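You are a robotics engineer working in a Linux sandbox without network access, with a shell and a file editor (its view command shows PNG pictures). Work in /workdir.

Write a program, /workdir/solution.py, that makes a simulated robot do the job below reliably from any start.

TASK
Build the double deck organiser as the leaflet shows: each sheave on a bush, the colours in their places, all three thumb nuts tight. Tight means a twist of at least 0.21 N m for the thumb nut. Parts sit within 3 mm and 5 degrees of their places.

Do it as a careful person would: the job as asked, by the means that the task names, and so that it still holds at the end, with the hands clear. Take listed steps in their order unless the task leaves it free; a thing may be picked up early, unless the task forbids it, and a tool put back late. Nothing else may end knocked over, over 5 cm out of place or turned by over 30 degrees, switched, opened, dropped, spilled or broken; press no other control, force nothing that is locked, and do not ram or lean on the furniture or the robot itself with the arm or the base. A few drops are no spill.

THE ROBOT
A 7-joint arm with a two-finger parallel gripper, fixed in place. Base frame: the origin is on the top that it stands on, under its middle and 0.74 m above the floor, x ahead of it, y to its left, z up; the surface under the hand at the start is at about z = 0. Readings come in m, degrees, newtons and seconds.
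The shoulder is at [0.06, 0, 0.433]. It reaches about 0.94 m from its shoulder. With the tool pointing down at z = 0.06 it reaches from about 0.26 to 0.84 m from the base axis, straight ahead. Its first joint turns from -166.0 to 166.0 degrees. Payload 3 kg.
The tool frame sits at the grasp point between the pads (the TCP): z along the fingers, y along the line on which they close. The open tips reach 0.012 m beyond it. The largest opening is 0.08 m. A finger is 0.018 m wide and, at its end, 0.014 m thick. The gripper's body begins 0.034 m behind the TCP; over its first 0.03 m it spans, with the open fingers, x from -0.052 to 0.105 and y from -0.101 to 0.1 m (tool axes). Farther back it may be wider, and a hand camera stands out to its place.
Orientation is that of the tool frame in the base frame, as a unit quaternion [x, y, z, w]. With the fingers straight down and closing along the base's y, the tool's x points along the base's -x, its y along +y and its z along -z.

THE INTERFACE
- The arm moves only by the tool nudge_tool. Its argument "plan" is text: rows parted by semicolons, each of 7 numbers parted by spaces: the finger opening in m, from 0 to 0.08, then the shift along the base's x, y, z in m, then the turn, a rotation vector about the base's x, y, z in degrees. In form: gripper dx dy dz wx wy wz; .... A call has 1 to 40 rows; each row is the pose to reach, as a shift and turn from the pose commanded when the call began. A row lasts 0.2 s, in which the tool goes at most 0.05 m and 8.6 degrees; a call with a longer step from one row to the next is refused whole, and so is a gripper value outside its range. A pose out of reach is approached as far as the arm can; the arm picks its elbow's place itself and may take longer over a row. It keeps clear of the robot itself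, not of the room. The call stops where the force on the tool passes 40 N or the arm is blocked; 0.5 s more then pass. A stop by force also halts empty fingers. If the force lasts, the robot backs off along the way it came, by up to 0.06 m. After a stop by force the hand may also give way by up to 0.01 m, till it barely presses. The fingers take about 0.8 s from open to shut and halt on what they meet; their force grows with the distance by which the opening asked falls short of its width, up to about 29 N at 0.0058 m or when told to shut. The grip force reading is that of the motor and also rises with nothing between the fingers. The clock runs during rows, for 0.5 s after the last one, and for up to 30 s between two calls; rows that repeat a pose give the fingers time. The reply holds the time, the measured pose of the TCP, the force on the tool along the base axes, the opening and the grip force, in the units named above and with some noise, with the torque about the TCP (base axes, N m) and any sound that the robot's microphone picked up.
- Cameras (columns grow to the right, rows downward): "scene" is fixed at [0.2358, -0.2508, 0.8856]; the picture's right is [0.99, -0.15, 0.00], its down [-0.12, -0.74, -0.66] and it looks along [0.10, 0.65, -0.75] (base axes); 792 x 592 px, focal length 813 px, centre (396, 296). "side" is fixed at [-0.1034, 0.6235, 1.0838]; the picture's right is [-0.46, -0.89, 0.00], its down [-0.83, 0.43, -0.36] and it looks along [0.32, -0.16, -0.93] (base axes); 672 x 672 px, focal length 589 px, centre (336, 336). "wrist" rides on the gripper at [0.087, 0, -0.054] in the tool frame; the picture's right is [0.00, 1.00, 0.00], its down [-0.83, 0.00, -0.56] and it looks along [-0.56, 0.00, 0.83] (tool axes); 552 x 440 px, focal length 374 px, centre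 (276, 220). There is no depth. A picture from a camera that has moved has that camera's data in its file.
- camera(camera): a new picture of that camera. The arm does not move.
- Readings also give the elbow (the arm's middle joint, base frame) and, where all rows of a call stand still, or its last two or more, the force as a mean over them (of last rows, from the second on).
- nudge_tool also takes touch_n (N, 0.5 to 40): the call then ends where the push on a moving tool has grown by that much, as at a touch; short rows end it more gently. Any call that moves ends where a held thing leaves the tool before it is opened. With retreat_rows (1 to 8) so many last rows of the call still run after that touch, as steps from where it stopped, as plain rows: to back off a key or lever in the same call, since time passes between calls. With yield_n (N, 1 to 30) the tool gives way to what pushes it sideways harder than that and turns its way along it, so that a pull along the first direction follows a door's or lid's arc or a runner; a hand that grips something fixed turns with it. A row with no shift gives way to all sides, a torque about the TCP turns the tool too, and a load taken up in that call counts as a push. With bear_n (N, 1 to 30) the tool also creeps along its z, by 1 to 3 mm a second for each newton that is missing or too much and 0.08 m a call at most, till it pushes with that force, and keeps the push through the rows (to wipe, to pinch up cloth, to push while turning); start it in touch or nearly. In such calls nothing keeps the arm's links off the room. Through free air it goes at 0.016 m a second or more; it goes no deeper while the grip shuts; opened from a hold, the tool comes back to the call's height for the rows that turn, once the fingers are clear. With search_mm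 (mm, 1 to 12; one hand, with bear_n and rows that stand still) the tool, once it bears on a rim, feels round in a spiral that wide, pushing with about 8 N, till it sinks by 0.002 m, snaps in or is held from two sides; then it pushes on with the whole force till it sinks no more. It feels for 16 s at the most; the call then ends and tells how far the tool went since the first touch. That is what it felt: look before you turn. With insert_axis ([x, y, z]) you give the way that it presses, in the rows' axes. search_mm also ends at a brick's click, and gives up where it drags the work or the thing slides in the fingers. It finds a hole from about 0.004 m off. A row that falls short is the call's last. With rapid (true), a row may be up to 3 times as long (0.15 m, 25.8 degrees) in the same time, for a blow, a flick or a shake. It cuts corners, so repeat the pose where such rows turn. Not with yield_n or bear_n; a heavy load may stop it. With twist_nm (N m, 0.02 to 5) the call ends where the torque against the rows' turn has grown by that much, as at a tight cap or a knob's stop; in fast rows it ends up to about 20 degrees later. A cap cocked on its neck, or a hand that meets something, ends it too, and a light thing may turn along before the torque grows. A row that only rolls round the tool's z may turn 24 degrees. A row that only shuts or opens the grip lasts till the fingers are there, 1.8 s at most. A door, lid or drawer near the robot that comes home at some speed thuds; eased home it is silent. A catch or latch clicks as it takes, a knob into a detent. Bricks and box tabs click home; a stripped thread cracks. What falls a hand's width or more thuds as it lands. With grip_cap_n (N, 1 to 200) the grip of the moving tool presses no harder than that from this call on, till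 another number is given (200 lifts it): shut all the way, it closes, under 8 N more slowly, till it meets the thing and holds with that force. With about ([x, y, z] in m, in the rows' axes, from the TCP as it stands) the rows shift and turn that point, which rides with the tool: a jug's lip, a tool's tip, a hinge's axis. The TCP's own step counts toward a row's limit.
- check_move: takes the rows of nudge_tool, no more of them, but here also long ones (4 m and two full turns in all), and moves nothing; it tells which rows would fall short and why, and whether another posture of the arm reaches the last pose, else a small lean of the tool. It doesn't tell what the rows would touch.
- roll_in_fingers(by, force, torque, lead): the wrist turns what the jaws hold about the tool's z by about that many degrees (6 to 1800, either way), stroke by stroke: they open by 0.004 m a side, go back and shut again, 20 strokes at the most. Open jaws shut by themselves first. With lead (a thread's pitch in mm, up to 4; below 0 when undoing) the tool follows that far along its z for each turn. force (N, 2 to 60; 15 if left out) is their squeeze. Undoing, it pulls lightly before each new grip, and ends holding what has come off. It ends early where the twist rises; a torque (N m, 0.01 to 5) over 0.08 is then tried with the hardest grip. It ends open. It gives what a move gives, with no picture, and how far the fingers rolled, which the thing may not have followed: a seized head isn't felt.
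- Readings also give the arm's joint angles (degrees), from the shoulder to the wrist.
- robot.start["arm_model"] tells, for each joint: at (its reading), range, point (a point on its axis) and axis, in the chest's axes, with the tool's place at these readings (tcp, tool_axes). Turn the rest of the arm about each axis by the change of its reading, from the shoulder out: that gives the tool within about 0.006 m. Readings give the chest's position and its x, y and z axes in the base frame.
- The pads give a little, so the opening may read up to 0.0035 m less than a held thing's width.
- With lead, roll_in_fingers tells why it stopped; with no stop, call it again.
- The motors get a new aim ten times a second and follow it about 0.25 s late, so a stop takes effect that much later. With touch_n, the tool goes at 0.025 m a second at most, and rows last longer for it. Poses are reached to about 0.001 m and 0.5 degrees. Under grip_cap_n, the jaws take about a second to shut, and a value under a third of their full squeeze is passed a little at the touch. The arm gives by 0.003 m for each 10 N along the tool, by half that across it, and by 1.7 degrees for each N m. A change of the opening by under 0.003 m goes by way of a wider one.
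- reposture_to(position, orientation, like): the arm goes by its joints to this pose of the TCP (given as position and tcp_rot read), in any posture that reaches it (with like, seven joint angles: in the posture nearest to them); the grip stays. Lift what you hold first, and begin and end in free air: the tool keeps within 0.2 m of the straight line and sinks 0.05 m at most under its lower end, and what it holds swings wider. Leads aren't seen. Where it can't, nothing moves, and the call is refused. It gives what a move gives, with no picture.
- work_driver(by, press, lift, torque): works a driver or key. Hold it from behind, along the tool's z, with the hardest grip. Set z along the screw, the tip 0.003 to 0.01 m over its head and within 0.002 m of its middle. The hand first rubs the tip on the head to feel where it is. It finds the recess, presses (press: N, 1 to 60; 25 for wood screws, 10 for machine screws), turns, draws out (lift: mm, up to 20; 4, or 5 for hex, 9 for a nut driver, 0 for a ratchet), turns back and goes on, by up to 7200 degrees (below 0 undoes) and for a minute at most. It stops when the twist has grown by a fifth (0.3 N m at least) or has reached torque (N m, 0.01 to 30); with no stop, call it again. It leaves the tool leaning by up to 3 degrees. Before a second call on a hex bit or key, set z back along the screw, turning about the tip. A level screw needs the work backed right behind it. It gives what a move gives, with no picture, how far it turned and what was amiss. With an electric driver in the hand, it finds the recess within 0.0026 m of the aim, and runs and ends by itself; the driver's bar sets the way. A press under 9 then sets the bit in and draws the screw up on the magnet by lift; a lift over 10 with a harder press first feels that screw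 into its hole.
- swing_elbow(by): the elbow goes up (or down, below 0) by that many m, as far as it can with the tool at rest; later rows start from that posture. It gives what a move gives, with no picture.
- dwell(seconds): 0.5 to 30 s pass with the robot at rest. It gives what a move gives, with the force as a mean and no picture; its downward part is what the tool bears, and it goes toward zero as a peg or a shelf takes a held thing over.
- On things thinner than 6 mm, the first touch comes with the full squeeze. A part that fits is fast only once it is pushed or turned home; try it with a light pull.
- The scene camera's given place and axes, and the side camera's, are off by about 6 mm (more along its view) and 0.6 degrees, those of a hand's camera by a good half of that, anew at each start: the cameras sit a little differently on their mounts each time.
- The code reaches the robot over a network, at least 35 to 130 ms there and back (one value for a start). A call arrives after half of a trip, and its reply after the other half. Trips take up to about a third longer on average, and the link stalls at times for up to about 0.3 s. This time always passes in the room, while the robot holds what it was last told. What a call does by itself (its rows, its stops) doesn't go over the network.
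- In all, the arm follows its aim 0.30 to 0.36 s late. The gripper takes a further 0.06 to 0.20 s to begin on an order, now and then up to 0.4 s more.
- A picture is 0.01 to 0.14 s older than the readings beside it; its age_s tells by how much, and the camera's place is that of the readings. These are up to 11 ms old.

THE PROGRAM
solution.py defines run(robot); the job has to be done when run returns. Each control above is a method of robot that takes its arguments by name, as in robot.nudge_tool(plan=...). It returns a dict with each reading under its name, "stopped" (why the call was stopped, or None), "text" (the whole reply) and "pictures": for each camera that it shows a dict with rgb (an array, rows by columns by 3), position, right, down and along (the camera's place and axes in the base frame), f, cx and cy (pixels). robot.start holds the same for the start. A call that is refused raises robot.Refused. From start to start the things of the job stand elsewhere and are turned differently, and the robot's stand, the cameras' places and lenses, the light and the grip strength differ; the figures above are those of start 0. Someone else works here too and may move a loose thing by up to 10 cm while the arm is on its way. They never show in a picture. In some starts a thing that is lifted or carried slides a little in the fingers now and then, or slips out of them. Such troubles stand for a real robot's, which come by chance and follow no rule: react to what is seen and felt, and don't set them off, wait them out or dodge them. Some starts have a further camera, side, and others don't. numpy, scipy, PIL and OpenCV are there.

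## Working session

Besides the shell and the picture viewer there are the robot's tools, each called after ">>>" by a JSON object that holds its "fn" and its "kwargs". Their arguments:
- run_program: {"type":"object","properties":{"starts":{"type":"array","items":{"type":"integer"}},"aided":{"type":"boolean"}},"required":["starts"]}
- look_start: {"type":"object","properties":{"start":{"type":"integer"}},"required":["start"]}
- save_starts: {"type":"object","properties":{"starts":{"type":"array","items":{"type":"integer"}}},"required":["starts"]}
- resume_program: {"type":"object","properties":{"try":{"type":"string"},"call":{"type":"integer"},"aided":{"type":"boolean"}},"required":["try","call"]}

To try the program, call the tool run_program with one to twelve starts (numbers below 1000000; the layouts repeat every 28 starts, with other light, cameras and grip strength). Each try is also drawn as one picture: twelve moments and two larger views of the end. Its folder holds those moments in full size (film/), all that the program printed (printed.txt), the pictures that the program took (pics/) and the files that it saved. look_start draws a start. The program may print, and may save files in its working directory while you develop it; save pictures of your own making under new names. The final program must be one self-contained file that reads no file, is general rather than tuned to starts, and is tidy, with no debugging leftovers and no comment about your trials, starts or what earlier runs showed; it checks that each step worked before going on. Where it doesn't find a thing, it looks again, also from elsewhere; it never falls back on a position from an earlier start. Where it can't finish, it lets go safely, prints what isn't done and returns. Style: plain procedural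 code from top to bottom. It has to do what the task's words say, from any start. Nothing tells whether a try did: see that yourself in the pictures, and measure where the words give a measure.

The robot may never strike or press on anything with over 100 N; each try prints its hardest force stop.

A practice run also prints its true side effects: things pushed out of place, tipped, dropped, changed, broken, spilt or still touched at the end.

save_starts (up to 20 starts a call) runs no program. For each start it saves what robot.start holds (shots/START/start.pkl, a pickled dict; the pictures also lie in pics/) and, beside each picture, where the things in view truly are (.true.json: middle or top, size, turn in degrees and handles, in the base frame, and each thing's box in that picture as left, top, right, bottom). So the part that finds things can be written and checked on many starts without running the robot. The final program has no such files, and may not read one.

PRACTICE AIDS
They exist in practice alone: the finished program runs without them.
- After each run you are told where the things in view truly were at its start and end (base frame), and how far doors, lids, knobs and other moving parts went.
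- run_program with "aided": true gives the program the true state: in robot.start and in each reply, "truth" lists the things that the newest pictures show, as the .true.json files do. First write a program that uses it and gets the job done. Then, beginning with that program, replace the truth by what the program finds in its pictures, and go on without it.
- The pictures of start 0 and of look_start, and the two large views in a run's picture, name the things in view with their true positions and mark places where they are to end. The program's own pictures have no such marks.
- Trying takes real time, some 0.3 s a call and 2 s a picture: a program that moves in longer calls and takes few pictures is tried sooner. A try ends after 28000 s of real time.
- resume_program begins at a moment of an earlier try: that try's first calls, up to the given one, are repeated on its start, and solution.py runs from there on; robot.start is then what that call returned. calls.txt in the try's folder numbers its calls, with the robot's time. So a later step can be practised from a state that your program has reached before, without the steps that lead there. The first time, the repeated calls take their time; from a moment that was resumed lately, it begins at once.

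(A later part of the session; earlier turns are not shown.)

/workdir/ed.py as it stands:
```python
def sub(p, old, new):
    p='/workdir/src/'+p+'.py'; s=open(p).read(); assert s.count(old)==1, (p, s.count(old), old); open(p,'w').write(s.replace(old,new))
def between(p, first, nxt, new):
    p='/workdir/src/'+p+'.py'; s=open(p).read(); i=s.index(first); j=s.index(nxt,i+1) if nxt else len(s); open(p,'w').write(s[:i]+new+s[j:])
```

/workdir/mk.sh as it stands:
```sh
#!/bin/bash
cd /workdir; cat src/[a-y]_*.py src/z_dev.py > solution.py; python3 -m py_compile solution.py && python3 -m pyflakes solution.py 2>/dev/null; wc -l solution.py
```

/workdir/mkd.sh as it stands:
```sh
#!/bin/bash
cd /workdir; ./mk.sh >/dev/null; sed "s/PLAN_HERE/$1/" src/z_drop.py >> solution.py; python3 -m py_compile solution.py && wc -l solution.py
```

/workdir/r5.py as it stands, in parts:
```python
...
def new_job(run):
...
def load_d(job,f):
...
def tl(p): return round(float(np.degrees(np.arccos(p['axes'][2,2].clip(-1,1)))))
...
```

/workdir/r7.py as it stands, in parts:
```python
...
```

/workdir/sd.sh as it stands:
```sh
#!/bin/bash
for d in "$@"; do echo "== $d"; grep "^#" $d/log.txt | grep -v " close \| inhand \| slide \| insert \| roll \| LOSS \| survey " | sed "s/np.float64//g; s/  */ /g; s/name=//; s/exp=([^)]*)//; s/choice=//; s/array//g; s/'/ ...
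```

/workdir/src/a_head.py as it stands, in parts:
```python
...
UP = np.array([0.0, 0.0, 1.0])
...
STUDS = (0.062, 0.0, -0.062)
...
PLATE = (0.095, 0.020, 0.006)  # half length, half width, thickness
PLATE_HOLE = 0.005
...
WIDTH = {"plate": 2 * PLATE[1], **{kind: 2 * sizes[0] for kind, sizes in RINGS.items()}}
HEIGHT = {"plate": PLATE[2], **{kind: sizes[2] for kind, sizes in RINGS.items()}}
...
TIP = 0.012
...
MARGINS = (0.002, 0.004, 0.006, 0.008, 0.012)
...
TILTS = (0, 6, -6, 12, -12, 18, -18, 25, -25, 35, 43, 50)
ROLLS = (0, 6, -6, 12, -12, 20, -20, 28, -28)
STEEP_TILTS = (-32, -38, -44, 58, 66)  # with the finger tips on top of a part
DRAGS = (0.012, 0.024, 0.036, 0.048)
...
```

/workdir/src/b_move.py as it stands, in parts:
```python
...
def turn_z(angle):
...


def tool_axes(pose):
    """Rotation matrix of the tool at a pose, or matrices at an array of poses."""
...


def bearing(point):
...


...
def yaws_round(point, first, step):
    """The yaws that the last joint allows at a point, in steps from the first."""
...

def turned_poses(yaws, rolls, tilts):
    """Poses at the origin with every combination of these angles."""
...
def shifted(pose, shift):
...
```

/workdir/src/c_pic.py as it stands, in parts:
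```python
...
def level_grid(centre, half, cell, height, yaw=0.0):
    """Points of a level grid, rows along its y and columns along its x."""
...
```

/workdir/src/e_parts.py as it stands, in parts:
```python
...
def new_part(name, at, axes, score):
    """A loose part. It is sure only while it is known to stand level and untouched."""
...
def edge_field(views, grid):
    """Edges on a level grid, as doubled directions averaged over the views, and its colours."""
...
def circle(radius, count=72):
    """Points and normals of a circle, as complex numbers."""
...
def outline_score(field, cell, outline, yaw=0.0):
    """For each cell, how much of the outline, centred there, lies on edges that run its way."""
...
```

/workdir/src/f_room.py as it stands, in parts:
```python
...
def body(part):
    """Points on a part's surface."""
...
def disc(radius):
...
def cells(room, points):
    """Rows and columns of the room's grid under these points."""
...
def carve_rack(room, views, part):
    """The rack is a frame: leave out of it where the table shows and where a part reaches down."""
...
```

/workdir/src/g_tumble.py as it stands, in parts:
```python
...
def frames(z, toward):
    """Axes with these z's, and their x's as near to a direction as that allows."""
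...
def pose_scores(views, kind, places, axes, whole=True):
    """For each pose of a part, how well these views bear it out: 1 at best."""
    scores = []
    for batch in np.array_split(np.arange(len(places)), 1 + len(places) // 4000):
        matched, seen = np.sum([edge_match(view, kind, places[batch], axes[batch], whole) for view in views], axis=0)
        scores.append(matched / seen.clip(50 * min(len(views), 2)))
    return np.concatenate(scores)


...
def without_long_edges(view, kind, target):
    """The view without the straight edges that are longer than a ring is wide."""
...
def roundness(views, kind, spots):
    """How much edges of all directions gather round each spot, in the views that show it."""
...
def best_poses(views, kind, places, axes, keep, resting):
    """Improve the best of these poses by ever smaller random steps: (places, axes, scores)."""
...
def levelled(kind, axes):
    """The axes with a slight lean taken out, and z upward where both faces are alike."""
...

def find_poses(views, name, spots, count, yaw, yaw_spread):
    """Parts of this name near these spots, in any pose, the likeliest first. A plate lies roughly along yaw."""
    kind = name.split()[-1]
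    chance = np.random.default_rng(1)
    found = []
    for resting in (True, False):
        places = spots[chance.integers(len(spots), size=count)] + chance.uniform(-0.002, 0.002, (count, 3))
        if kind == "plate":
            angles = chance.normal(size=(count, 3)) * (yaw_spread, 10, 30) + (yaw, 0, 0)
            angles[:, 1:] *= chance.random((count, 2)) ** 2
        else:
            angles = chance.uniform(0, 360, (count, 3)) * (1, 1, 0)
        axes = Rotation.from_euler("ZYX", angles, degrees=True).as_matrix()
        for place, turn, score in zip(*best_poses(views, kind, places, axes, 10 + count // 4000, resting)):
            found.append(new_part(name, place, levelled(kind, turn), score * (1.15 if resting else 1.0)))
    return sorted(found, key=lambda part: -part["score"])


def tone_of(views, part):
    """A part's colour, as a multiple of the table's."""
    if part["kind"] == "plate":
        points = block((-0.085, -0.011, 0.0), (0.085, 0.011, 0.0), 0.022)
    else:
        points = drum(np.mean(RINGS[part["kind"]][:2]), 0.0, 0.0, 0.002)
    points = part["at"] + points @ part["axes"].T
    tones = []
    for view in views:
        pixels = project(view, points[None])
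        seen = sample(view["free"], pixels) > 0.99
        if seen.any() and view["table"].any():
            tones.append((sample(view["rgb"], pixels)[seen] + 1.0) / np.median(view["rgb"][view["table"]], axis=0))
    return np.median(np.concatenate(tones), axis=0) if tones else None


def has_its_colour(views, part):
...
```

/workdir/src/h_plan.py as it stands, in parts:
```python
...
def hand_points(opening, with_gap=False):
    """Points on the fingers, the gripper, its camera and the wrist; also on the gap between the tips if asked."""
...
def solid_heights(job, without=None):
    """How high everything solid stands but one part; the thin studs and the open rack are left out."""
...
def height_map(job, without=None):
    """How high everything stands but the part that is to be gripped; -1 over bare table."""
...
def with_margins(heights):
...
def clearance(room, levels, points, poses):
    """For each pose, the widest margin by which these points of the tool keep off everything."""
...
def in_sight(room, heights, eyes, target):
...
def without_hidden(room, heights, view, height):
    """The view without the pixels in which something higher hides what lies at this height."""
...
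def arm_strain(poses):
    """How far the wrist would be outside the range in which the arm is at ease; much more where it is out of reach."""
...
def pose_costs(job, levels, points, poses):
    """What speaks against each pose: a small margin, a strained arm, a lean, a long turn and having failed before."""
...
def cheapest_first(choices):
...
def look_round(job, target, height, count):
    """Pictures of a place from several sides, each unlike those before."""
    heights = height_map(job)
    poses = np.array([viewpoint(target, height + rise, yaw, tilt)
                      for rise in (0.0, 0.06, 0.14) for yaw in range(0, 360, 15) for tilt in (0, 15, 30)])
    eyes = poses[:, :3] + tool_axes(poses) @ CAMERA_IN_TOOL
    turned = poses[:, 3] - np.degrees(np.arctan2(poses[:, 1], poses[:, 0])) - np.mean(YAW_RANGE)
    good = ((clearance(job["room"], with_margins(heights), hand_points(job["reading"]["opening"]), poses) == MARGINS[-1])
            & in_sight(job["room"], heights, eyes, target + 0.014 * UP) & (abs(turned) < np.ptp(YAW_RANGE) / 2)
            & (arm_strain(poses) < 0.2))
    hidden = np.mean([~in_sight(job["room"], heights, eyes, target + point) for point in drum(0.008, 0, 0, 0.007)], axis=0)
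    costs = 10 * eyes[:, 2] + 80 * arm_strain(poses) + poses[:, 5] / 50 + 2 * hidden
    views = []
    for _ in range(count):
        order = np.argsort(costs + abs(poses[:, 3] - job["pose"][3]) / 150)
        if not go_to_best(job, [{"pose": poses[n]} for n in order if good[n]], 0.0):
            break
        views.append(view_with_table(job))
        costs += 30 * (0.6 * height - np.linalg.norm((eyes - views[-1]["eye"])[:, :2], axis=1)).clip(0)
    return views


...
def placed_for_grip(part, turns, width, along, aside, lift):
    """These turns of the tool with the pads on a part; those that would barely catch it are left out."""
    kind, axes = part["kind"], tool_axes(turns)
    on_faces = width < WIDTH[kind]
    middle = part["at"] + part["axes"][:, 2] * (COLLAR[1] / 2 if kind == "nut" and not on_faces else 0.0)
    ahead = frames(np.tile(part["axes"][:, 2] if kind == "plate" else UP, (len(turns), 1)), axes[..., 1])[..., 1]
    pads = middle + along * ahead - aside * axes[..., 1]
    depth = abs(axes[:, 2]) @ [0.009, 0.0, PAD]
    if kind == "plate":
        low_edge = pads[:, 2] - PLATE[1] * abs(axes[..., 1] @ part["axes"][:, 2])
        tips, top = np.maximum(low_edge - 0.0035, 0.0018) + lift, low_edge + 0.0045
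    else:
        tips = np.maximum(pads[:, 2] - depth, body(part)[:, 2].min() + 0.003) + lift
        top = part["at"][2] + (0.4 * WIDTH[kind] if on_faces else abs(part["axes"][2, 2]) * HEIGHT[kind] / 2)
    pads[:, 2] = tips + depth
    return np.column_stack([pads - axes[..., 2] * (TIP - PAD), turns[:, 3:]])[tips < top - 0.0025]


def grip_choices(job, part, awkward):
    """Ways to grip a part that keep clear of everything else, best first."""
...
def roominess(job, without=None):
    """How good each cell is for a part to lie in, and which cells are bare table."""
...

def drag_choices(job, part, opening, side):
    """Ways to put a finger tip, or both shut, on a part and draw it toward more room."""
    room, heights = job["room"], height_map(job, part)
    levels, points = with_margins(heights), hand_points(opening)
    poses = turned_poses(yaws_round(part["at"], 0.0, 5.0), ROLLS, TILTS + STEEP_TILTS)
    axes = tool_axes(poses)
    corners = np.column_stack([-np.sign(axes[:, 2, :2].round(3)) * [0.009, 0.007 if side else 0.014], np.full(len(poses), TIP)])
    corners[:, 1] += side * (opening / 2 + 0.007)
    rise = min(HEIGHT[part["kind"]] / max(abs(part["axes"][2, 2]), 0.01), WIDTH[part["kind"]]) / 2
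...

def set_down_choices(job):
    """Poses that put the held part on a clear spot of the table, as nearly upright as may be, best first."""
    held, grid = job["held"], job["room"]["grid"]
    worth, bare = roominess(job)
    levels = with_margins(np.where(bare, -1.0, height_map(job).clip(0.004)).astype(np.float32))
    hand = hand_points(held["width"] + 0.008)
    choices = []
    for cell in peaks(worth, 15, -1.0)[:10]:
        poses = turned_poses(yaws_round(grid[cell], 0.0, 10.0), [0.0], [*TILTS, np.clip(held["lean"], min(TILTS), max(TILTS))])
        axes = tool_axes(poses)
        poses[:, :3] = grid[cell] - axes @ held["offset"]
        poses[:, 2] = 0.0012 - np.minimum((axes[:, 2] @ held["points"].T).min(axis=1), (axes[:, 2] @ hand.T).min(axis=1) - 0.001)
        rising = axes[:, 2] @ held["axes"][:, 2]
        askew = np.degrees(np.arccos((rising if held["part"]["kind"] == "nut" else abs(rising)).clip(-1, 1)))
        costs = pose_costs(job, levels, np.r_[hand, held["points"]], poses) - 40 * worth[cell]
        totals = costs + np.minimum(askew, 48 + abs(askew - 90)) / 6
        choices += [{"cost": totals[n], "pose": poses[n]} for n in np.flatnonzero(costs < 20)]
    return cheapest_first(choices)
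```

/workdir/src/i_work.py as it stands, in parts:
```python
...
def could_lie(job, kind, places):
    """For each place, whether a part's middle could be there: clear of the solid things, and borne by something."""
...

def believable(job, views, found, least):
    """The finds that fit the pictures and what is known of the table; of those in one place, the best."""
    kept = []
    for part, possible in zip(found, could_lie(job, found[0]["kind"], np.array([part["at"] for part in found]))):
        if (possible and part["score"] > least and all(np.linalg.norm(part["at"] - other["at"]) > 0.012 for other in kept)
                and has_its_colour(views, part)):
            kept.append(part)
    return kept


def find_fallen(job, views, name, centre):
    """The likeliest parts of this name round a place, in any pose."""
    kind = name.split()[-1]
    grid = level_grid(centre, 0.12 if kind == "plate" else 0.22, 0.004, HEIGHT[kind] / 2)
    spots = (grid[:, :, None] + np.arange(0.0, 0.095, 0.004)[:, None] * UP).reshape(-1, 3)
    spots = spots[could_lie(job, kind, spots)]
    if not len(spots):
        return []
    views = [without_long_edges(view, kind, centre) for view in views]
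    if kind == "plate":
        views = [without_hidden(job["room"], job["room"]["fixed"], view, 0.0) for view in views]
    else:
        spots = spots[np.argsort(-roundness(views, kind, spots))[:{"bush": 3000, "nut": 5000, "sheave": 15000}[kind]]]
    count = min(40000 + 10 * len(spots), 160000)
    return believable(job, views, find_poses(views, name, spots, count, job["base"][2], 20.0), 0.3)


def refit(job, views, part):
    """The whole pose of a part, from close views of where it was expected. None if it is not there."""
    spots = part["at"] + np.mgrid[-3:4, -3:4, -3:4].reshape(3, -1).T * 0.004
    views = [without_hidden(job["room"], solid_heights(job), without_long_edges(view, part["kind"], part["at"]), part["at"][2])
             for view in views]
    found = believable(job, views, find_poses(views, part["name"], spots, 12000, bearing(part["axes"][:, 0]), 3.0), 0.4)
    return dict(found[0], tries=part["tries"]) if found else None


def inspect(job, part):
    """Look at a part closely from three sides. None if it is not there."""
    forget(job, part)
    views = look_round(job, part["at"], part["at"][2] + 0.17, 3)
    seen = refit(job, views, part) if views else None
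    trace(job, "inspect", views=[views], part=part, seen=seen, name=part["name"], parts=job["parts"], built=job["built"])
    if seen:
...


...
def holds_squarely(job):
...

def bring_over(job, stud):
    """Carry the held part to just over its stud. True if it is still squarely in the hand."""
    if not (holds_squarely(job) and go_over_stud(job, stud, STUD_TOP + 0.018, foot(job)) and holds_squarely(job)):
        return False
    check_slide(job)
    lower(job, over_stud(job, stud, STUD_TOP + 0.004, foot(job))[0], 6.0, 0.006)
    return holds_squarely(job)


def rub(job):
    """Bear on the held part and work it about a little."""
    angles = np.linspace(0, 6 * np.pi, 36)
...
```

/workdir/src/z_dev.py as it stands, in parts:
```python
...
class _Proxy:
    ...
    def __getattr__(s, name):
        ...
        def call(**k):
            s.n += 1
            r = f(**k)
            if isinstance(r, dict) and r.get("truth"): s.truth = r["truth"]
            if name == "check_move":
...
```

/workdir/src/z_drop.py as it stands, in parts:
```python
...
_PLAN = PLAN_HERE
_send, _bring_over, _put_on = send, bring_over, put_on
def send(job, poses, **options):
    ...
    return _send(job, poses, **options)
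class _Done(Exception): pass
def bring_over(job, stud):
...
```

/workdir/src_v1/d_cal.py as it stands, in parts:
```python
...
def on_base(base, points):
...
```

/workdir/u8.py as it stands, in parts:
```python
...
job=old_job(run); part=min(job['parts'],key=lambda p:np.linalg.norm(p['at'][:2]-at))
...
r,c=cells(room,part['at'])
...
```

```bash
cd /workdir; W=120 ./sd.sh runs/026_start43 | tail -n +52 | grep -v "inspect.*err\[-\?[01] -\?[01] -\?[01]\]" | head -30;  W=110 ./sd.sh runs/026_start6 runs/026_start20 | grep -v "inspect.*err\[ *-\?[01] *-\?[01] *-\?[01]\]" | awk '/DROP|FAILED|==/{n=0} {n++} n<=9' | head -80
```

```text
#57 DROP at=[ 0.566 0.035 0.111 45.284 0.106 -0.044] t=1146.8
#59 search cover place=[0.566 0.035 0.088] 
#60 search cover place=[0.566 0.035 0.088] (0.5172,0.0919,0.0068 t2 s0.77 err[-1 -1 -2] T180)
#62 drag cover {(-0.293), ([ 0.517, 0.093, 0.024, -20. , 0. , 0. ]), o: (0.0), way: ([-0.025, -0.025, 0. ])}
#64 grip cover cost=21.2 o=0.063 square=False pose=[ 0.5154 0.1129 0.0202 53.5447 0. 0. ]
#65 setdown {(-0.827), ([ 0.421, 0.245, 0.017, 50. , 0. , 0. ])} lean=0
#67 grip cover cost=10.5 o=0.052 square=False pose=[ 0.3804 0.2121 0.0166 47.1329 -3.4006 0.294 ]
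#69 grip cover cost=2.3 o=0.052 square=True pose=[ 0.389 0.2246 0.0138 46.6843 0. 0. ]
#72 search cover place=[0.389 0.225 0.008] (0.3845,0.2141,0.0030 t0 s0.64 err[-1 0 0] T180)
#74 grip cover cost=2.1 o=0.052 square=True pose=[ 0.3928 0.2232 0.0138 47.4757 0. 0. ]
#76 HELD t=1416.8
#77 DROP at=[ 0.574 0.044 0.112 45.284 0.088 0.212] t=1422.4
#79 search cover place=[0.574 0.044 0.03 ] 
#80 search cover place=[0.574 0.044 0.03 ] (0.5099,0.0983,0.0064 t2 s0.86 err[ 0 0 -3] T0)
#82 grip cover cost=11.7 o=0.052 square=True pose=[ 0.5267 0.1157 0.02 46.7183 0. 0. ]
#84 HELD t=1496.6
#85 setdown {(-0.847), ([ 0.404, 0.225, 0.015, 50. , 0. , 0. ])} lean=0
#86 DONE cover t=1507.8
== runs/026_start6
#3 grip middle cost=2.5 o=0.046 square=True pose=[ 0.205 0.4744 0.0255 88.8 0. 0. ]
#5 HELD t=112.0
#7 DROP at=[ 0.375 0.424 0.096 90. 0. 0.162] t=120.0
#9 search middle place=[0.375 0.424 0.088] 
#10 search middle place=[0.375 0.424 0.088] (0.3748,0.4255,0.0250 t0 s0.79 err[0 0 0] T0)
#11 inspect middle n=0  seen=-
#12 inspect middle n=3  seen=(0.4776,0.4714,0.0220 t76 s0.45 err[103 45 -3] T0)
#13 drag middle {(-2.915), ([ 0.457, 0.423, 0.053, -15. , -6. , 6. ]), o: (0.08), way: ([-0.034, -0.034, 0. ])
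#14 inspect middle n=3  seen=-
#15 search middle place=[0.478 0.471 0.012] 
#16 search middle place=[0.478 0.471 0.012] (0.3751,0.4254,0.0249 t0 s0.79 err[ 0 -1 0] T0)
#104 FAILED middle t=1828.7
#106 grip cover cost=7.1 o=0.08 square=True pose=[ 0.262 0.4608 0.0255 88.7 0. 0. ]
#108 HELD t=1858.7
#109 DROP at=[ 0.353 0.422 0.11 89.676 0.162 0.163] t=1862.8
#111 search cover place=[0.353 0.422 0.03 ] (0.2891,0.4637,0.0170 t0 s0.73 err[0 0 0] T0)
#113 grip cover cost=14.3 o=0.052 square=False pose=[ 0.2894 0.4638 0.0261 88.3475 0. -6. ]
#114 setdown {(-0.413), ([ 0.131, 0.474, 0.015, 90. , 0. , -6. ])} lean=-6
#116 grip cover cost=1.5 o=0.052 square=True pose=[ 0.1305 0.4748 0.0138 89.9104 0. 0. ]
#118 HELD t=1956.7
#119 DROP at=[ 0.361 0.431 0.112 90.162 -0.243 0.081] t=1962.0
#121 search cover place=[0.361 0.431 0.03 ] (0.3033,0.4525,0.0170 t0 s0.74 err[ 0 -1 0] T0)
#123 drag cover {(-1.471), ([ 0.303, 0.453, 0.032, 15. , 0. , 0. ]), o: (0.0), way: ([ 0. , -0.048, 0. ])}
#125 drag cover {(-0.347), ([ 0.303, 0.405, 0.032, 30. , 0. , 0. ]), o: (0.0), way: ([ 0. , -0.048, 0. ])}
#127 grip cover cost=17.4 o=0.052 square=False pose=[ 0.3021 0.2854 0.0305 89.2455 -0. 18. ]
#129 search cover place=[0.302 0.285 0.008] (0.3053,0.3533,0.0170 t0 s0.64 err[ 0 -1 0] T0)
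#131 grip cover cost=12.5 o=0.052 square=False pose=[ 0.2981 0.2793 0.0252 84.6524 0. 0. ]
#132 setdown {(-0.802), ([ 0.177, 0.356, 0.014, 110. , 0. , 0. ])} lean=0
#134 grip cover cost=1.8 o=0.052 square=True pose=[ 0.1508 0.4267 0.0138 110.0264 0. 0. ]
== runs/026_start20
#3 grip middle cost=2.5 o=0.046 square=True pose=[ 0.1944 0.4436 0.0255 85.5 0. 0. ]
#5 HELD t=108.0
#7 DROP at=[ 0.375 0.425 0.095 90.324 -0.324 0.001] t=114.2
#9 search middle place=[0.375 0.425 0.088] 
#10 search middle place=[0.375 0.425 0.088] (0.3746,0.4247,0.0248 t0 s0.77 err[0 0 0] T0)
#12 feel middle excess=-2.8 force=[0.0, -1.1, 0.7] touched=False
#13 search middle place=[0.375 0.425 0.088] 
#14 search middle place=[0.375 0.425 0.088] (0.3747,0.4246,0.0249 t0 s0.76 err[0 0 0] T0)
#16 feel middle excess=-3.5 force=[0.1, 0.0, 0.1] touched=False
#17 search middle place=[0.375 0.425 0.088] 
#18 search middle place=[0.375 0.425 0.088] (0.3747,0.4248,0.0250 t0 s0.77 err[0 0 0] T0)
#83 FAILED middle t=1609.4
#85 grip cover cost=3.8 o=0.08 square=True pose=[ 0.2513 0.439 0.0255 85.5 0. 0. ]
#87 HELD t=1624.9
#88 DROP at=[ 0.37 0.426 0.11 89.595 0.405 0.082] t=1628.8
#90 search cover place=[0.37 0.426 0.088] (0.3132,0.4378,0.0030 t0 s0.54 err[ 1 2 -7] T21)
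#92 drag cover {(-0.876), ([ 0.312, 0.436, 0.026, 180. , 0. , 0. ]), o: (0.0), way: ([ 0. , -0.048, 0. ])}
#94 drag cover {(-1.916), ([ 0.312, 0.399, 0.018, 180. , 0. , 0. ]), o: (0.0), way: ([ 0. , -0.048, 0. ])}
#96 grip cover cost=14.3 o=0.046 square=False pose=[ 0.3092 0.2764 0.0138 88.3271 0. 0. ]
#97 setdown {(0.367), ([ 0.124, 0.39 , 0.015, 190. , 0. , 0. ])} lean=0
#99 grip cover cost=1.5 o=0.052 square=True pose=[ 0.0497 0.3767 0.0138 10.1426 0. 0. ]
#101 HELD t=1825.0
#102 DROP at=[ 0.136 0.416 0.103 34.298 0.034 0.109] t=1828.9
#104 search cover place=[0.136 0.416 0.008] (0.0838,0.3952,0.0030 t0 s0.66 err[ 1 -1 0] T0)
#106 grip cover cost=2.0 o=0.052 square=True pose=[ 0.072 0.3917 0.0138 20.2275 0. 0. ]
#108 HELD t=1879.8
#109 setdown {(-0.59), ([0.04 , 0.377, 0.016, 0. , 0. , 0. ])} lean=0
#110 DONE cover t=1891.4
```

```bash
cd /workdir; python3 - <<'E'
from ed import *
T,H,W='g_tumble','h_plan','i_work'
sub(T,'''        scores.append(matched / seen.clip(50 * min(len(views), 2)))''','''        scores.append(matched / seen.clip((110 if whole and kind == "plate" else 50) * min(len(views), 2)))''')
between(T,'def find_poses','def tone_of','''def scattered_poses(kind, spots, count, yaw, yaw_spread):
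    """Random poses near these spots: (places, axes). A plate lies roughly along yaw."""
    chance = np.random.default_rng(1)
    places = spots[chance.integers(len(spots), size=count)] + chance.uniform(-0.002, 0.002, (count, 3))
    if kind == "plate":
        angles = chance.normal(size=(count, 3)) * (yaw_spread, 10, 40) + (yaw, 0, 0)
        angles[:, 1:] *= chance.random((count, 2)) ** (2, 1)
    else:
        angles = chance.uniform(0, 360, (count, 3)) * (1, 1, 0)
    return places, Rotation.from_euler("ZYX", angles, degrees=True).as_matrix()


def poses_on_holes(views, base, centre):
    """Poses that put two holes of a plate on holes in the pictures, or on studs: (places, axes)."""
    heights = np.arange(0.006, 0.095, 0.004)
    grids = np.array([level_grid(centre, 0.26, 0.001, height) for height in heights])
    score = np.array([outline_score(edge_field(views, grid)[0], 0.001, circle(PLATE_HOLE)) for grid in grids])
    summits = score == ndimage.maximum_filter(score, (3, 9, 9))
    holes = np.r_[grids[summits][np.argsort(-score[summits])[:300]],
                  on_base(base, np.array([[stud, 0.0, height] for stud in STUDS for height in heights[7:]]))]
    ways = holes[None] - holes[:, None]
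    apart = np.linalg.norm(ways, axis=2)
    middles, along = [], []
    for pitches in (1, 2):
        first, second = np.nonzero((abs(apart - pitches * STUDS[0]) < 0.003) & (abs(ways[..., 2]) < apart / 2))
        middles.append(holes[first] + (pitches - 1) / 2 * ways[first, second])
        along.append(ways[first, second])
    middles, along = np.concatenate(middles), np.concatenate(along)
    level = frames(np.cross(along, np.cross(UP, along)), along)
    axes = level[:, None] @ Rotation.from_rotvec(np.outer(np.arange(-56, 57, 8), [1, 0, 0]), degrees=True).as_matrix()
    return (middles[:, None] - PLATE[2] / 2 * axes[..., 2]).reshape(-1, 3), axes.reshape(-1, 3, 3)


def find_poses(views, name, places, axes):
    """Parts of this name that the views show near these poses, the likeliest first."""
    kind = name.split()[-1]
    found = [new_part(name, place, levelled(kind, turn), score * (1.15 if resting else 1.0))
             for resting in (True, False)
             for place, turn, score in zip(*best_poses(views, kind, places, axes, 10 + len(places) // 4000, resting))]
    return sorted(found, key=lambda part: -part["score"])


''')
between(W,'def believable','def inspect','''def believable(job, views, found, least):
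    """The finds that fit the pictures and what is known of the table; of those in one place, the best."""
    kept = []
    for part, possible in zip(found, could_lie(job, found[0]["kind"], np.array([part["at"] for part in found]))):
        if (possible and part["score"] > least + 0.2 * (part["kind"] == "plate") and has_its_colour(views, part)
                and all(np.linalg.norm(part["at"] - other["at"]) > 0.012 for other in kept)):
            kept.append(part)
    return kept


def without_false_edges(job, view, kind, target):
    """The view without what could pass for a part: long edges for a ring, the leaflets for a plate."""
    if kind == "plate":
        return without_hidden(job["room"], cv2.dilate(job["room"]["fixed"], disc(5)) + 0.008, view, 0.0)
    return without_long_edges(view, kind, target)


def find_fallen(job, views, name, centre):
    """The likeliest parts of this name round a place, in any pose."""
    kind = name.split()[-1]
    grid = level_grid(centre, 0.1 if kind == "plate" else 0.22, 0.004, HEIGHT[kind] / 2)
    spots = (grid[:, :, None] + np.arange(0.0, 0.095, 0.004)[:, None] * UP).reshape(-1, 3)
    spots = spots[could_lie(job, kind, spots)]
    if not len(spots):
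        return []
    views = [without_false_edges(job, view, kind, centre) for view in views]
    if kind == "plate":
        found = believable(job, views, find_poses(views, name, *poses_on_holes(views, job["base"], centre)), 0.3)
        if found:
            return found
    else:
        spots = spots[np.argsort(-roundness(views, kind, spots))[:{"bush": 3000, "nut": 5000, "sheave": 15000}[kind]]]
    poses = scattered_poses(kind, spots, min(40000 + 10 * len(spots), 160000), job["base"][2], 20.0)
    return believable(job, views, find_poses(views, name, *poses), 0.3)


def refit(job, views, part):
    """The whole pose of a part, from close views of where it was expected. None if it is not there."""
    spots = part["at"] + np.mgrid[-3:4, -3:4, -3:4].reshape(3, -1).T * 0.004
    views = [without_hidden(job["room"], solid_heights(job), without_false_edges(job, view, part["kind"], part["at"]), part["at"][2])
             for view in views]
    poses = scattered_poses(part["kind"], spots, 12000, bearing(part["axes"][:, 0]), 3.0)
    found = believable(job, views, find_poses(views, part["name"], *poses), 0.4)
    return dict(found[0], tries=part["tries"]) if found else None


''')
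sub(T,'''    if kind == "plate":
        return view
    reach''','''    reach''')
sub(H,'''& in_sight(job["room"], heights, eyes, target + 0.014 * UP) &''','''& in_sight(job["room"], solid_heights(job), eyes, target + 0.014 * UP) &''')
sub(H,'low_edge + 0.0045','low_edge + 0.003')
E
cat > r11.py <<'E'
from r5 import *
import time,glob,sys
def one(a):
    run,f=a
    job0=new_job(run); d,job,V=load_d(job0,f); name=d['name']
    T=[t for t in d['truth'] if t['name']==name]
    t=time.time()
    F=find_fallen(job,V,name,d['place']) if 'search' in f else [x for x in [refit(job,V,d['part'])] if x]
    return f"{f[5:]} {time.time()-t:.0f}s T={T[0]['centre'] if T else None} t{T[0]['tilt'] if T else ''} "+' | '.join(f"e{np.round(1e3*(p['at']-T[0]['centre'])).astype(int) if T else p['at']} t{tl(p)} s{p['score']:.2f}" for p in F[:3])
C=[('runs/025_start0',n) for n in (53,54)]+[('runs/026_start28',n) for n in (9,16,45,48,52,55,92)]+[('runs/026_start43',n) for n in (9,11,13,60,80)]+[('runs/026_start6',n) for n in (10,12,16,111,121)]+[('runs/026_start20',n) for n in (10,11,90,91)]
C=[(r,glob.glob(f'{r}/d{n:03d}_*')[0]) for r,n in C]
from multiprocessing import Pool
with Pool(2) as p:
    for r in p.imap(one,C): print(r,flush=True)
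E
OMP_NUM_THREADS=1 OPENBLAS_NUM_THREADS=1 python3 r11.py
```

```text
025_start0/d053_search.pkl 42s T=[0.299, 0.443, 0.012] t154 e[ 0  0 -1] t25 s0.72
025_start0/d054_inspect.pkl 10s T=[0.299, 0.443, 0.012] t154 
026_start28/d009_search.pkl 44s T=[0.262, 0.415, 0.023] t0 e[-1  0  0] t0 s0.88 | e[-25 -57   0] t0 s0.51
026_start28/d016_search.pkl 40s T=[0.313, 0.424, 0.003] t0 e[-5  3 15] t53 s0.52
026_start28/d045_search.pkl 35s T=[0.375, 0.425, 0.025] t0 e[ 0  1 -1] t2 s0.50
026_start28/d048_inspect.pkl 9s T=[0.375, 0.425, 0.025] t0 
026_start28/d052_search.pkl 113s T=[0.375, 0.425, 0.025] t0 
026_start28/d055_inspect.pkl 10s T=[0.375, 0.425, 0.025] t0 
026_start28/d092_inspect.pkl 9s T=[0.375, 0.425, 0.025] t0 
026_start43/d009_search.pkl 35s T=[0.509, 0.089, 0.013] t148 e[0 0 0] t31 s0.75
026_start43/d011_inspect.pkl 10s T=[0.509, 0.089, 0.013] t148 e[0 0 0] t32 s0.75
026_start43/d013_inspect.pkl 9s T=[0.542, 0.12, 0.011] t161 e[-1  1  0] t19 s0.82
026_start43/d060_search.pkl 30s T=[0.518, 0.093, 0.009] t180 e[-1 -1 -2] t2 s0.77
026_start43/d080_search.pkl 40s T=[0.51, 0.098, 0.009] t0 e[ 0  0 -2] t2 s0.86
026_start6/d010_search.pkl 44s T=[0.375, 0.426, 0.025] t0 e[0 0 0] t0 s0.79
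026_start6/d012_inspect.pkl 10s T=[0.375, 0.426, 0.025] t0 
026_start6/d016_search.pkl 51s T=[0.375, 0.426, 0.025] t0 e[ 0 -1  0] t0 s0.79
026_start6/d111_search.pkl 103s T=[0.289, 0.464, 0.017] t0 
026_start6/d121_search.pkl 105s T=[0.303, 0.453, 0.017] t0 e[ 27 -52  18] t87 s0.58
026_start20/d010_search.pkl 45s T=[0.375, 0.425, 0.025] t0 e[0 0 0] t0 s0.77
026_start20/d011_inspect.pkl 10s T=[0.375, 0.425, 0.025] t0 e[-1 -1  1] t0 s0.77
026_start20/d090_search.pkl 40s T=[0.312, 0.436, 0.01] t21 e[ 1  0 -3] t20 s0.64
026_start20/d091_inspect.pkl 9s T=[0.312, 0.436, 0.01] t21 e[0 0 0] t21 s0.66
```

```bash
cd /workdir; python3 - <<'E'
from ed import *
T,H,W='g_tumble','h_plan','i_work'
sub(W,'least + 0.2 * (part','least + 0.15 * (part')
between(H,'def drag_choices','def set_down_choices','''def drag_ways(job, part):
    """The straight ways along which a part can slide, each as a list of ever longer (shift, cost)."""
    room, plate = job["room"], part["kind"] == "plate"
    worth, _ = roominess(job, part)
    inner = part["at"] + (0.75 if plate else 0.9) * (body(part) - part["at"])
    if plate:
        inner += np.outer((inner - part["at"]) @ part["axes"][:, 0] / 4, part["axes"][:, 0])
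    grips = part["at"] + np.outer([-0.07, 0.0, 0.07], part["axes"][:, 0]) * plate
    firm, loose = height_map(dict(job, parts=[]), part), solid_heights(job, part)
    ways = []
    for angle in np.r_[job["base"][2] + np.arange(0, 360, 22.5), bearing(part["axes"][:, 0]) + np.array([0, 180])]:
        shifts = np.outer(np.r_[0.0, DRAGS] * (2.5 if plate else 1.0), turn_z(angle)[:, 0])
        met, pushed = ((inner[:, 2] + 0.003 < heights[cells(room, inner + shifts[:, None])]).sum(axis=1) for heights in (firm, loose))
        blocked, pushes = np.maximum.accumulate(met) > 1.1 * met[0], np.maximum.accumulate(pushed) > 1.1 * pushed[0]
        gains = worth[cells(room, grips + shifts[:, None])].mean(axis=1) + 0.3 * np.r_[0.0, DRAGS]
        ways.append(list(zip(shifts[~blocked], (4 * pushes - 200 * (gains - gains[0]))[~blocked]))[1:])
    return ways


def drag_choices(job, part, opening, side):
    """Ways to put a finger tip, or both shut, on a part and draw it toward more room."""
    levels, points = with_margins(height_map(job, part)), hand_points(opening)
    poses = turned_poses(yaws_round(part["at"], 0.0, 5.0), ROLLS, TILTS + STEEP_TILTS)
    axes = tool_axes(poses)
    corners = np.column_stack([-np.sign(axes[:, 2, :2].round(3)) * [0.009, 0.007 if side else 0.014], np.full(len(poses), TIP)])
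    corners[:, 1] += side * (opening / 2 + 0.007)
    rise = min(HEIGHT[part["kind"]] / max(abs(part["axes"][2, 2]), 0.01), WIDTH[part["kind"]]) / 2
    poses[:, :3] = part["at"] + rise * UP - np.einsum("ijk,ik->ij", axes, corners)
    if part["kind"] == "sheave" and part["axes"][2, 2] > 0.9:
        poses[:, :2] -= 0.017 * axes[:, :2, 2] / np.linalg.norm(axes[:, :2, 2], axis=1, keepdims=True).clip(0.01)
    poses = poses[arm_strain(poses) < 0.3]
    costs = pose_costs(job, levels, points, poses)
    best = np.argsort(costs)[:min(150, np.count_nonzero(costs < 25))]
    poses, costs, choices = poses[best], costs[best] + abs(side), []
    for way in drag_ways(job, part):
        margins = MARGINS[-1]
        for shift, cost in way:
            margins = np.minimum(margins, clearance(job["room"], levels, points, shifted(poses, shift)))
            choices += [{"cost": costs[n] + 0.008 / margins[n] + cost, "pose": poses[n], "opening": opening, "way": shift}
                        for n in np.flatnonzero(margins)]
    return choices


''')
E
cat > r12.py <<'E'
from r5 import *
import time,glob
from r7 import show
rows=[]
for run,n in (('runs/026_start43',11),('runs/026_start43',25),('runs/026_start28',17),('runs/026_start6',122),('runs/026_start20',91)):
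    job0=new_job(run); d,job,V=load_d(job0,glob.glob(f'{run}/d{n:03d}_*')[0]); p=d['seen']; job['parts']=job['parts']+[p]; carve_rack(job['room'],V,p)
    C=grip_choices(job,p,True); print(run,n,p['at'],tl(p),'grips',len(C),[(round(c['cost'],1),c['pose']) for c in C[:1]])
    C=cheapest_first([c for f in ((0.0, 0), (0.08, 1), (0.08, -1)) for c in drag_choices(job,p,*f)]); [print('  ',round(c['cost'],1),c['pose'],c['way']) for c in C[:1]]
    h=height_map(job,p); r,c=cells(job['room'],p['at']); im=cv2.applyColorMap(np.uint8((h.clip(0,0.05)*5000)),cv2.COLORMAP_JET); im[h<0]=0
    rr,cc=cells(job['room'],body(p)); im[rr,cc]=255
    rows.append(np.vstack([cv2.resize(im[r-100:r+100,c-100:c+100][::-1],(400,400),interpolation=0),cv2.resize(V[0]['rgb'][...,::-1],(400,320))]))
cv2.imwrite('v/a.png',np.hstack(rows))
E
python3 r12.py
```

```text
runs/026_start43 11 [0.509 0.089 0.013] 33 grips 0 []
   3.4 [  0.518   0.095   0.035 -20.     20.    -12.   ] [-0.011 -0.028  0.   ]
runs/026_start43 25 [0.528 0.101 0.003] 0 grips 0 []
   1.4 [  0.534   0.096   0.019 -40.      0.     -6.   ] [-0.018 -0.024  0.   ]
runs/026_start28 17 [0.313 0.425 0.003] 0 grips 0 []
   0.7 [  0.313   0.425   0.018 175.      0.      0.   ] [ 0.   -0.06  0.  ]
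runs/026_start6 122 [0.303 0.453 0.017] 0 grips 0 []
   -5.8 [ 0.303  0.453  0.032 15.     0.     0.   ] [-0.12 -0.    0.  ]
runs/026_start20 91 [0.312 0.436 0.01 ] 21 grips 0 []
   -0.9 [  0.319   0.427   0.031  25.    -12.    -25.   ] [-0.002 -0.12   0.   ]
```

View /workdir/v/a.png

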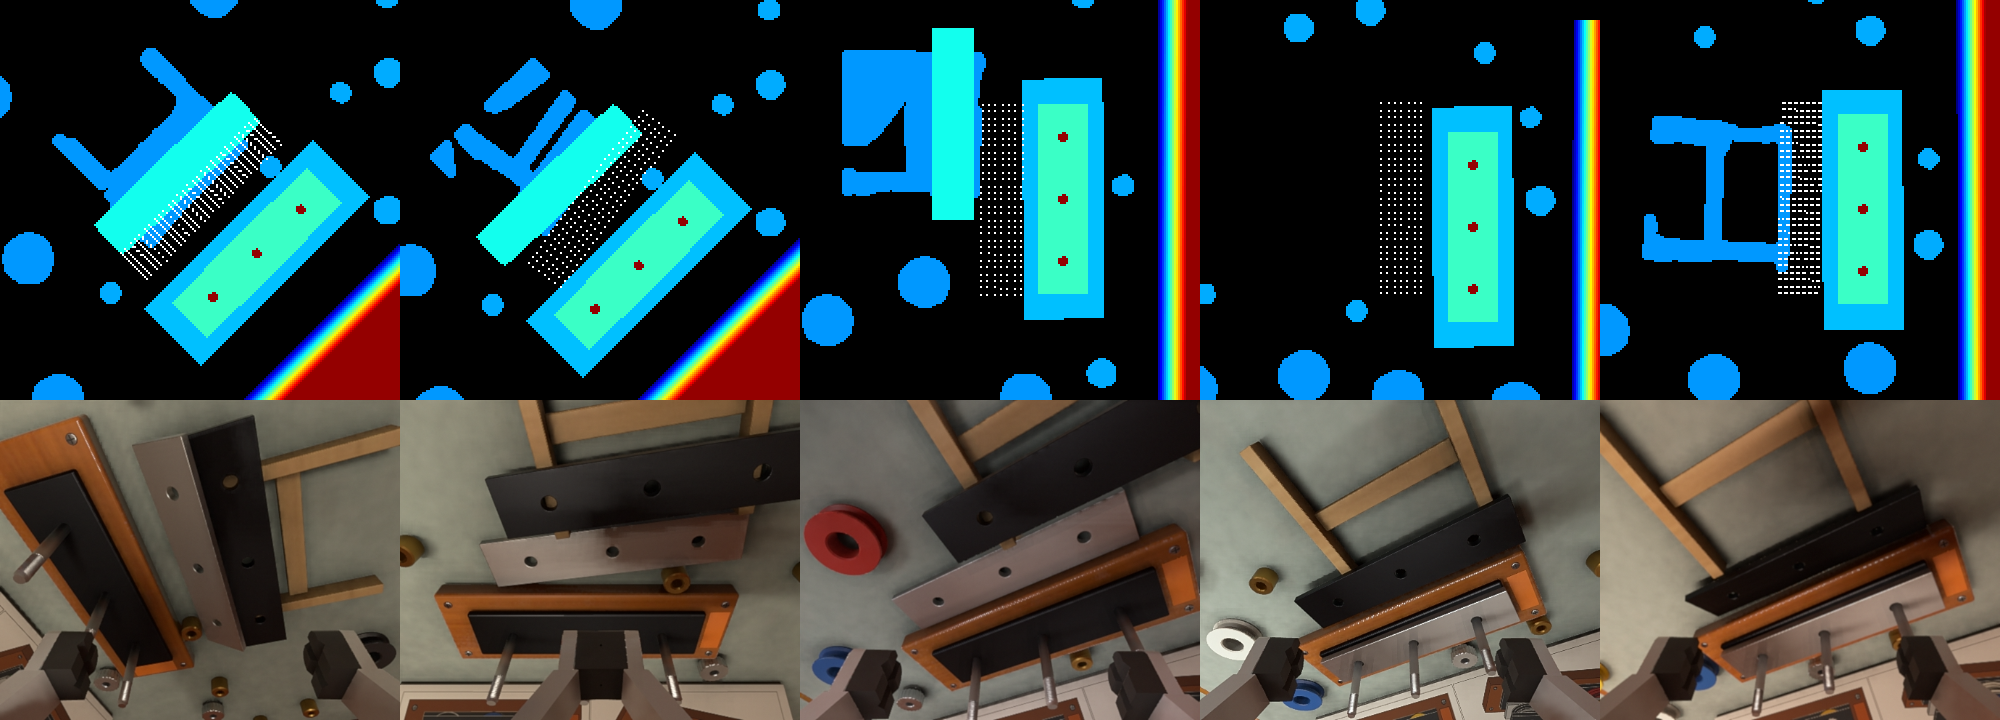

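```bash
cd /workdir; python3 - <<'E'
from ed import *
H='h_plan'
sub(H,'np.maximum.accumulate(met) > 1.1 * met[0], ','np.maximum.accumulate(met) > 1.1 * met[0] + 12 * plate, ')
E
python3 r12.py | head -4; for r in runs/025* runs/026*; do echo $r $(grep -o " t[0-9]*/[0-9]*" $r/log.txt | tail -1) $(stat -c %y $r/d001_survey.pkl | cut -c12-19) $(stat -c %y $r/log.txt | cut -c12-19); done; nproc; df -h /workdir | tail -1
```

```text
runs/026_start43 11 [0.509 0.089 0.013] 33 grips 0 []
   3.4 [  0.518   0.095   0.035 -20.     20.    -12.   ] [-0.011 -0.028  0.   ]
runs/026_start43 25 [0.528 0.101 0.003] 0 grips 0 []
   0.4 [  0.492   0.066   0.029 -45.    -12.      0.   ] [-0.072 -0.096  0.   ]
runs/025_start0 t1351/1306 22:55:22 23:14:45
runs/025_start1 t1555/1320 22:55:28 23:15:02
runs/025_start14 t1399/1286 22:55:20 23:14:15
runs/025_start15 t1399/6214 22:55:23 00:36:22
runs/025_start19 t1498/1258 22:55:23 23:13:48
runs/025_start5 t1417/1151 22:55:08 23:11:57
runs/026_start20 t1894/3228 00:50:23 01:41:55
runs/026_start28 t1556/2454 00:50:26 01:29:28
runs/026_start43 t1510/1971 00:50:23 01:20:54
runs/026_start6 t2354/3850 00:50:25 01:52:16
2
/dev/vda        252G  7.4G   74G  10% /
```

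```bash
cd /workdir; python3 - <<'E'
from ed import *
between('z_drop','class _Done',None,'''def bring_over(job, stud):
    rng = job.setdefault("rng", np.random.default_rng(int(1e5 * abs(job["base"][0] + job["base"][2]))))
    key = len(job["steps"]); first = key not in job.setdefault("carried", set()); job["carried"].add(key)
    if not (first and holds_squarely(job) and rng.random() < _PLAN[job["held"]["part"]["kind"]]): return _bring_over(job, stud)
    job["armed"] = int(rng.integers(1, 15))
    _bring_over(job, stud)
    if job["armed"] is not None and job["held"]:
        job["armed"] = 0; send(job, np.array([job["pose"]] * 3))
    job["armed"] = None
    return False
''')
sub('z_dev','''            s.n += 1
''','''            s.n += 1
            if _time.time() - s.t0 > 4200: raise s.Refused("dev time limit")
''')
E
./mkd.sh '{"plate":0.6,"bush":0.15,"sheave":0.12,"nut":0.3}'
```

```text
2053 solution.py
```

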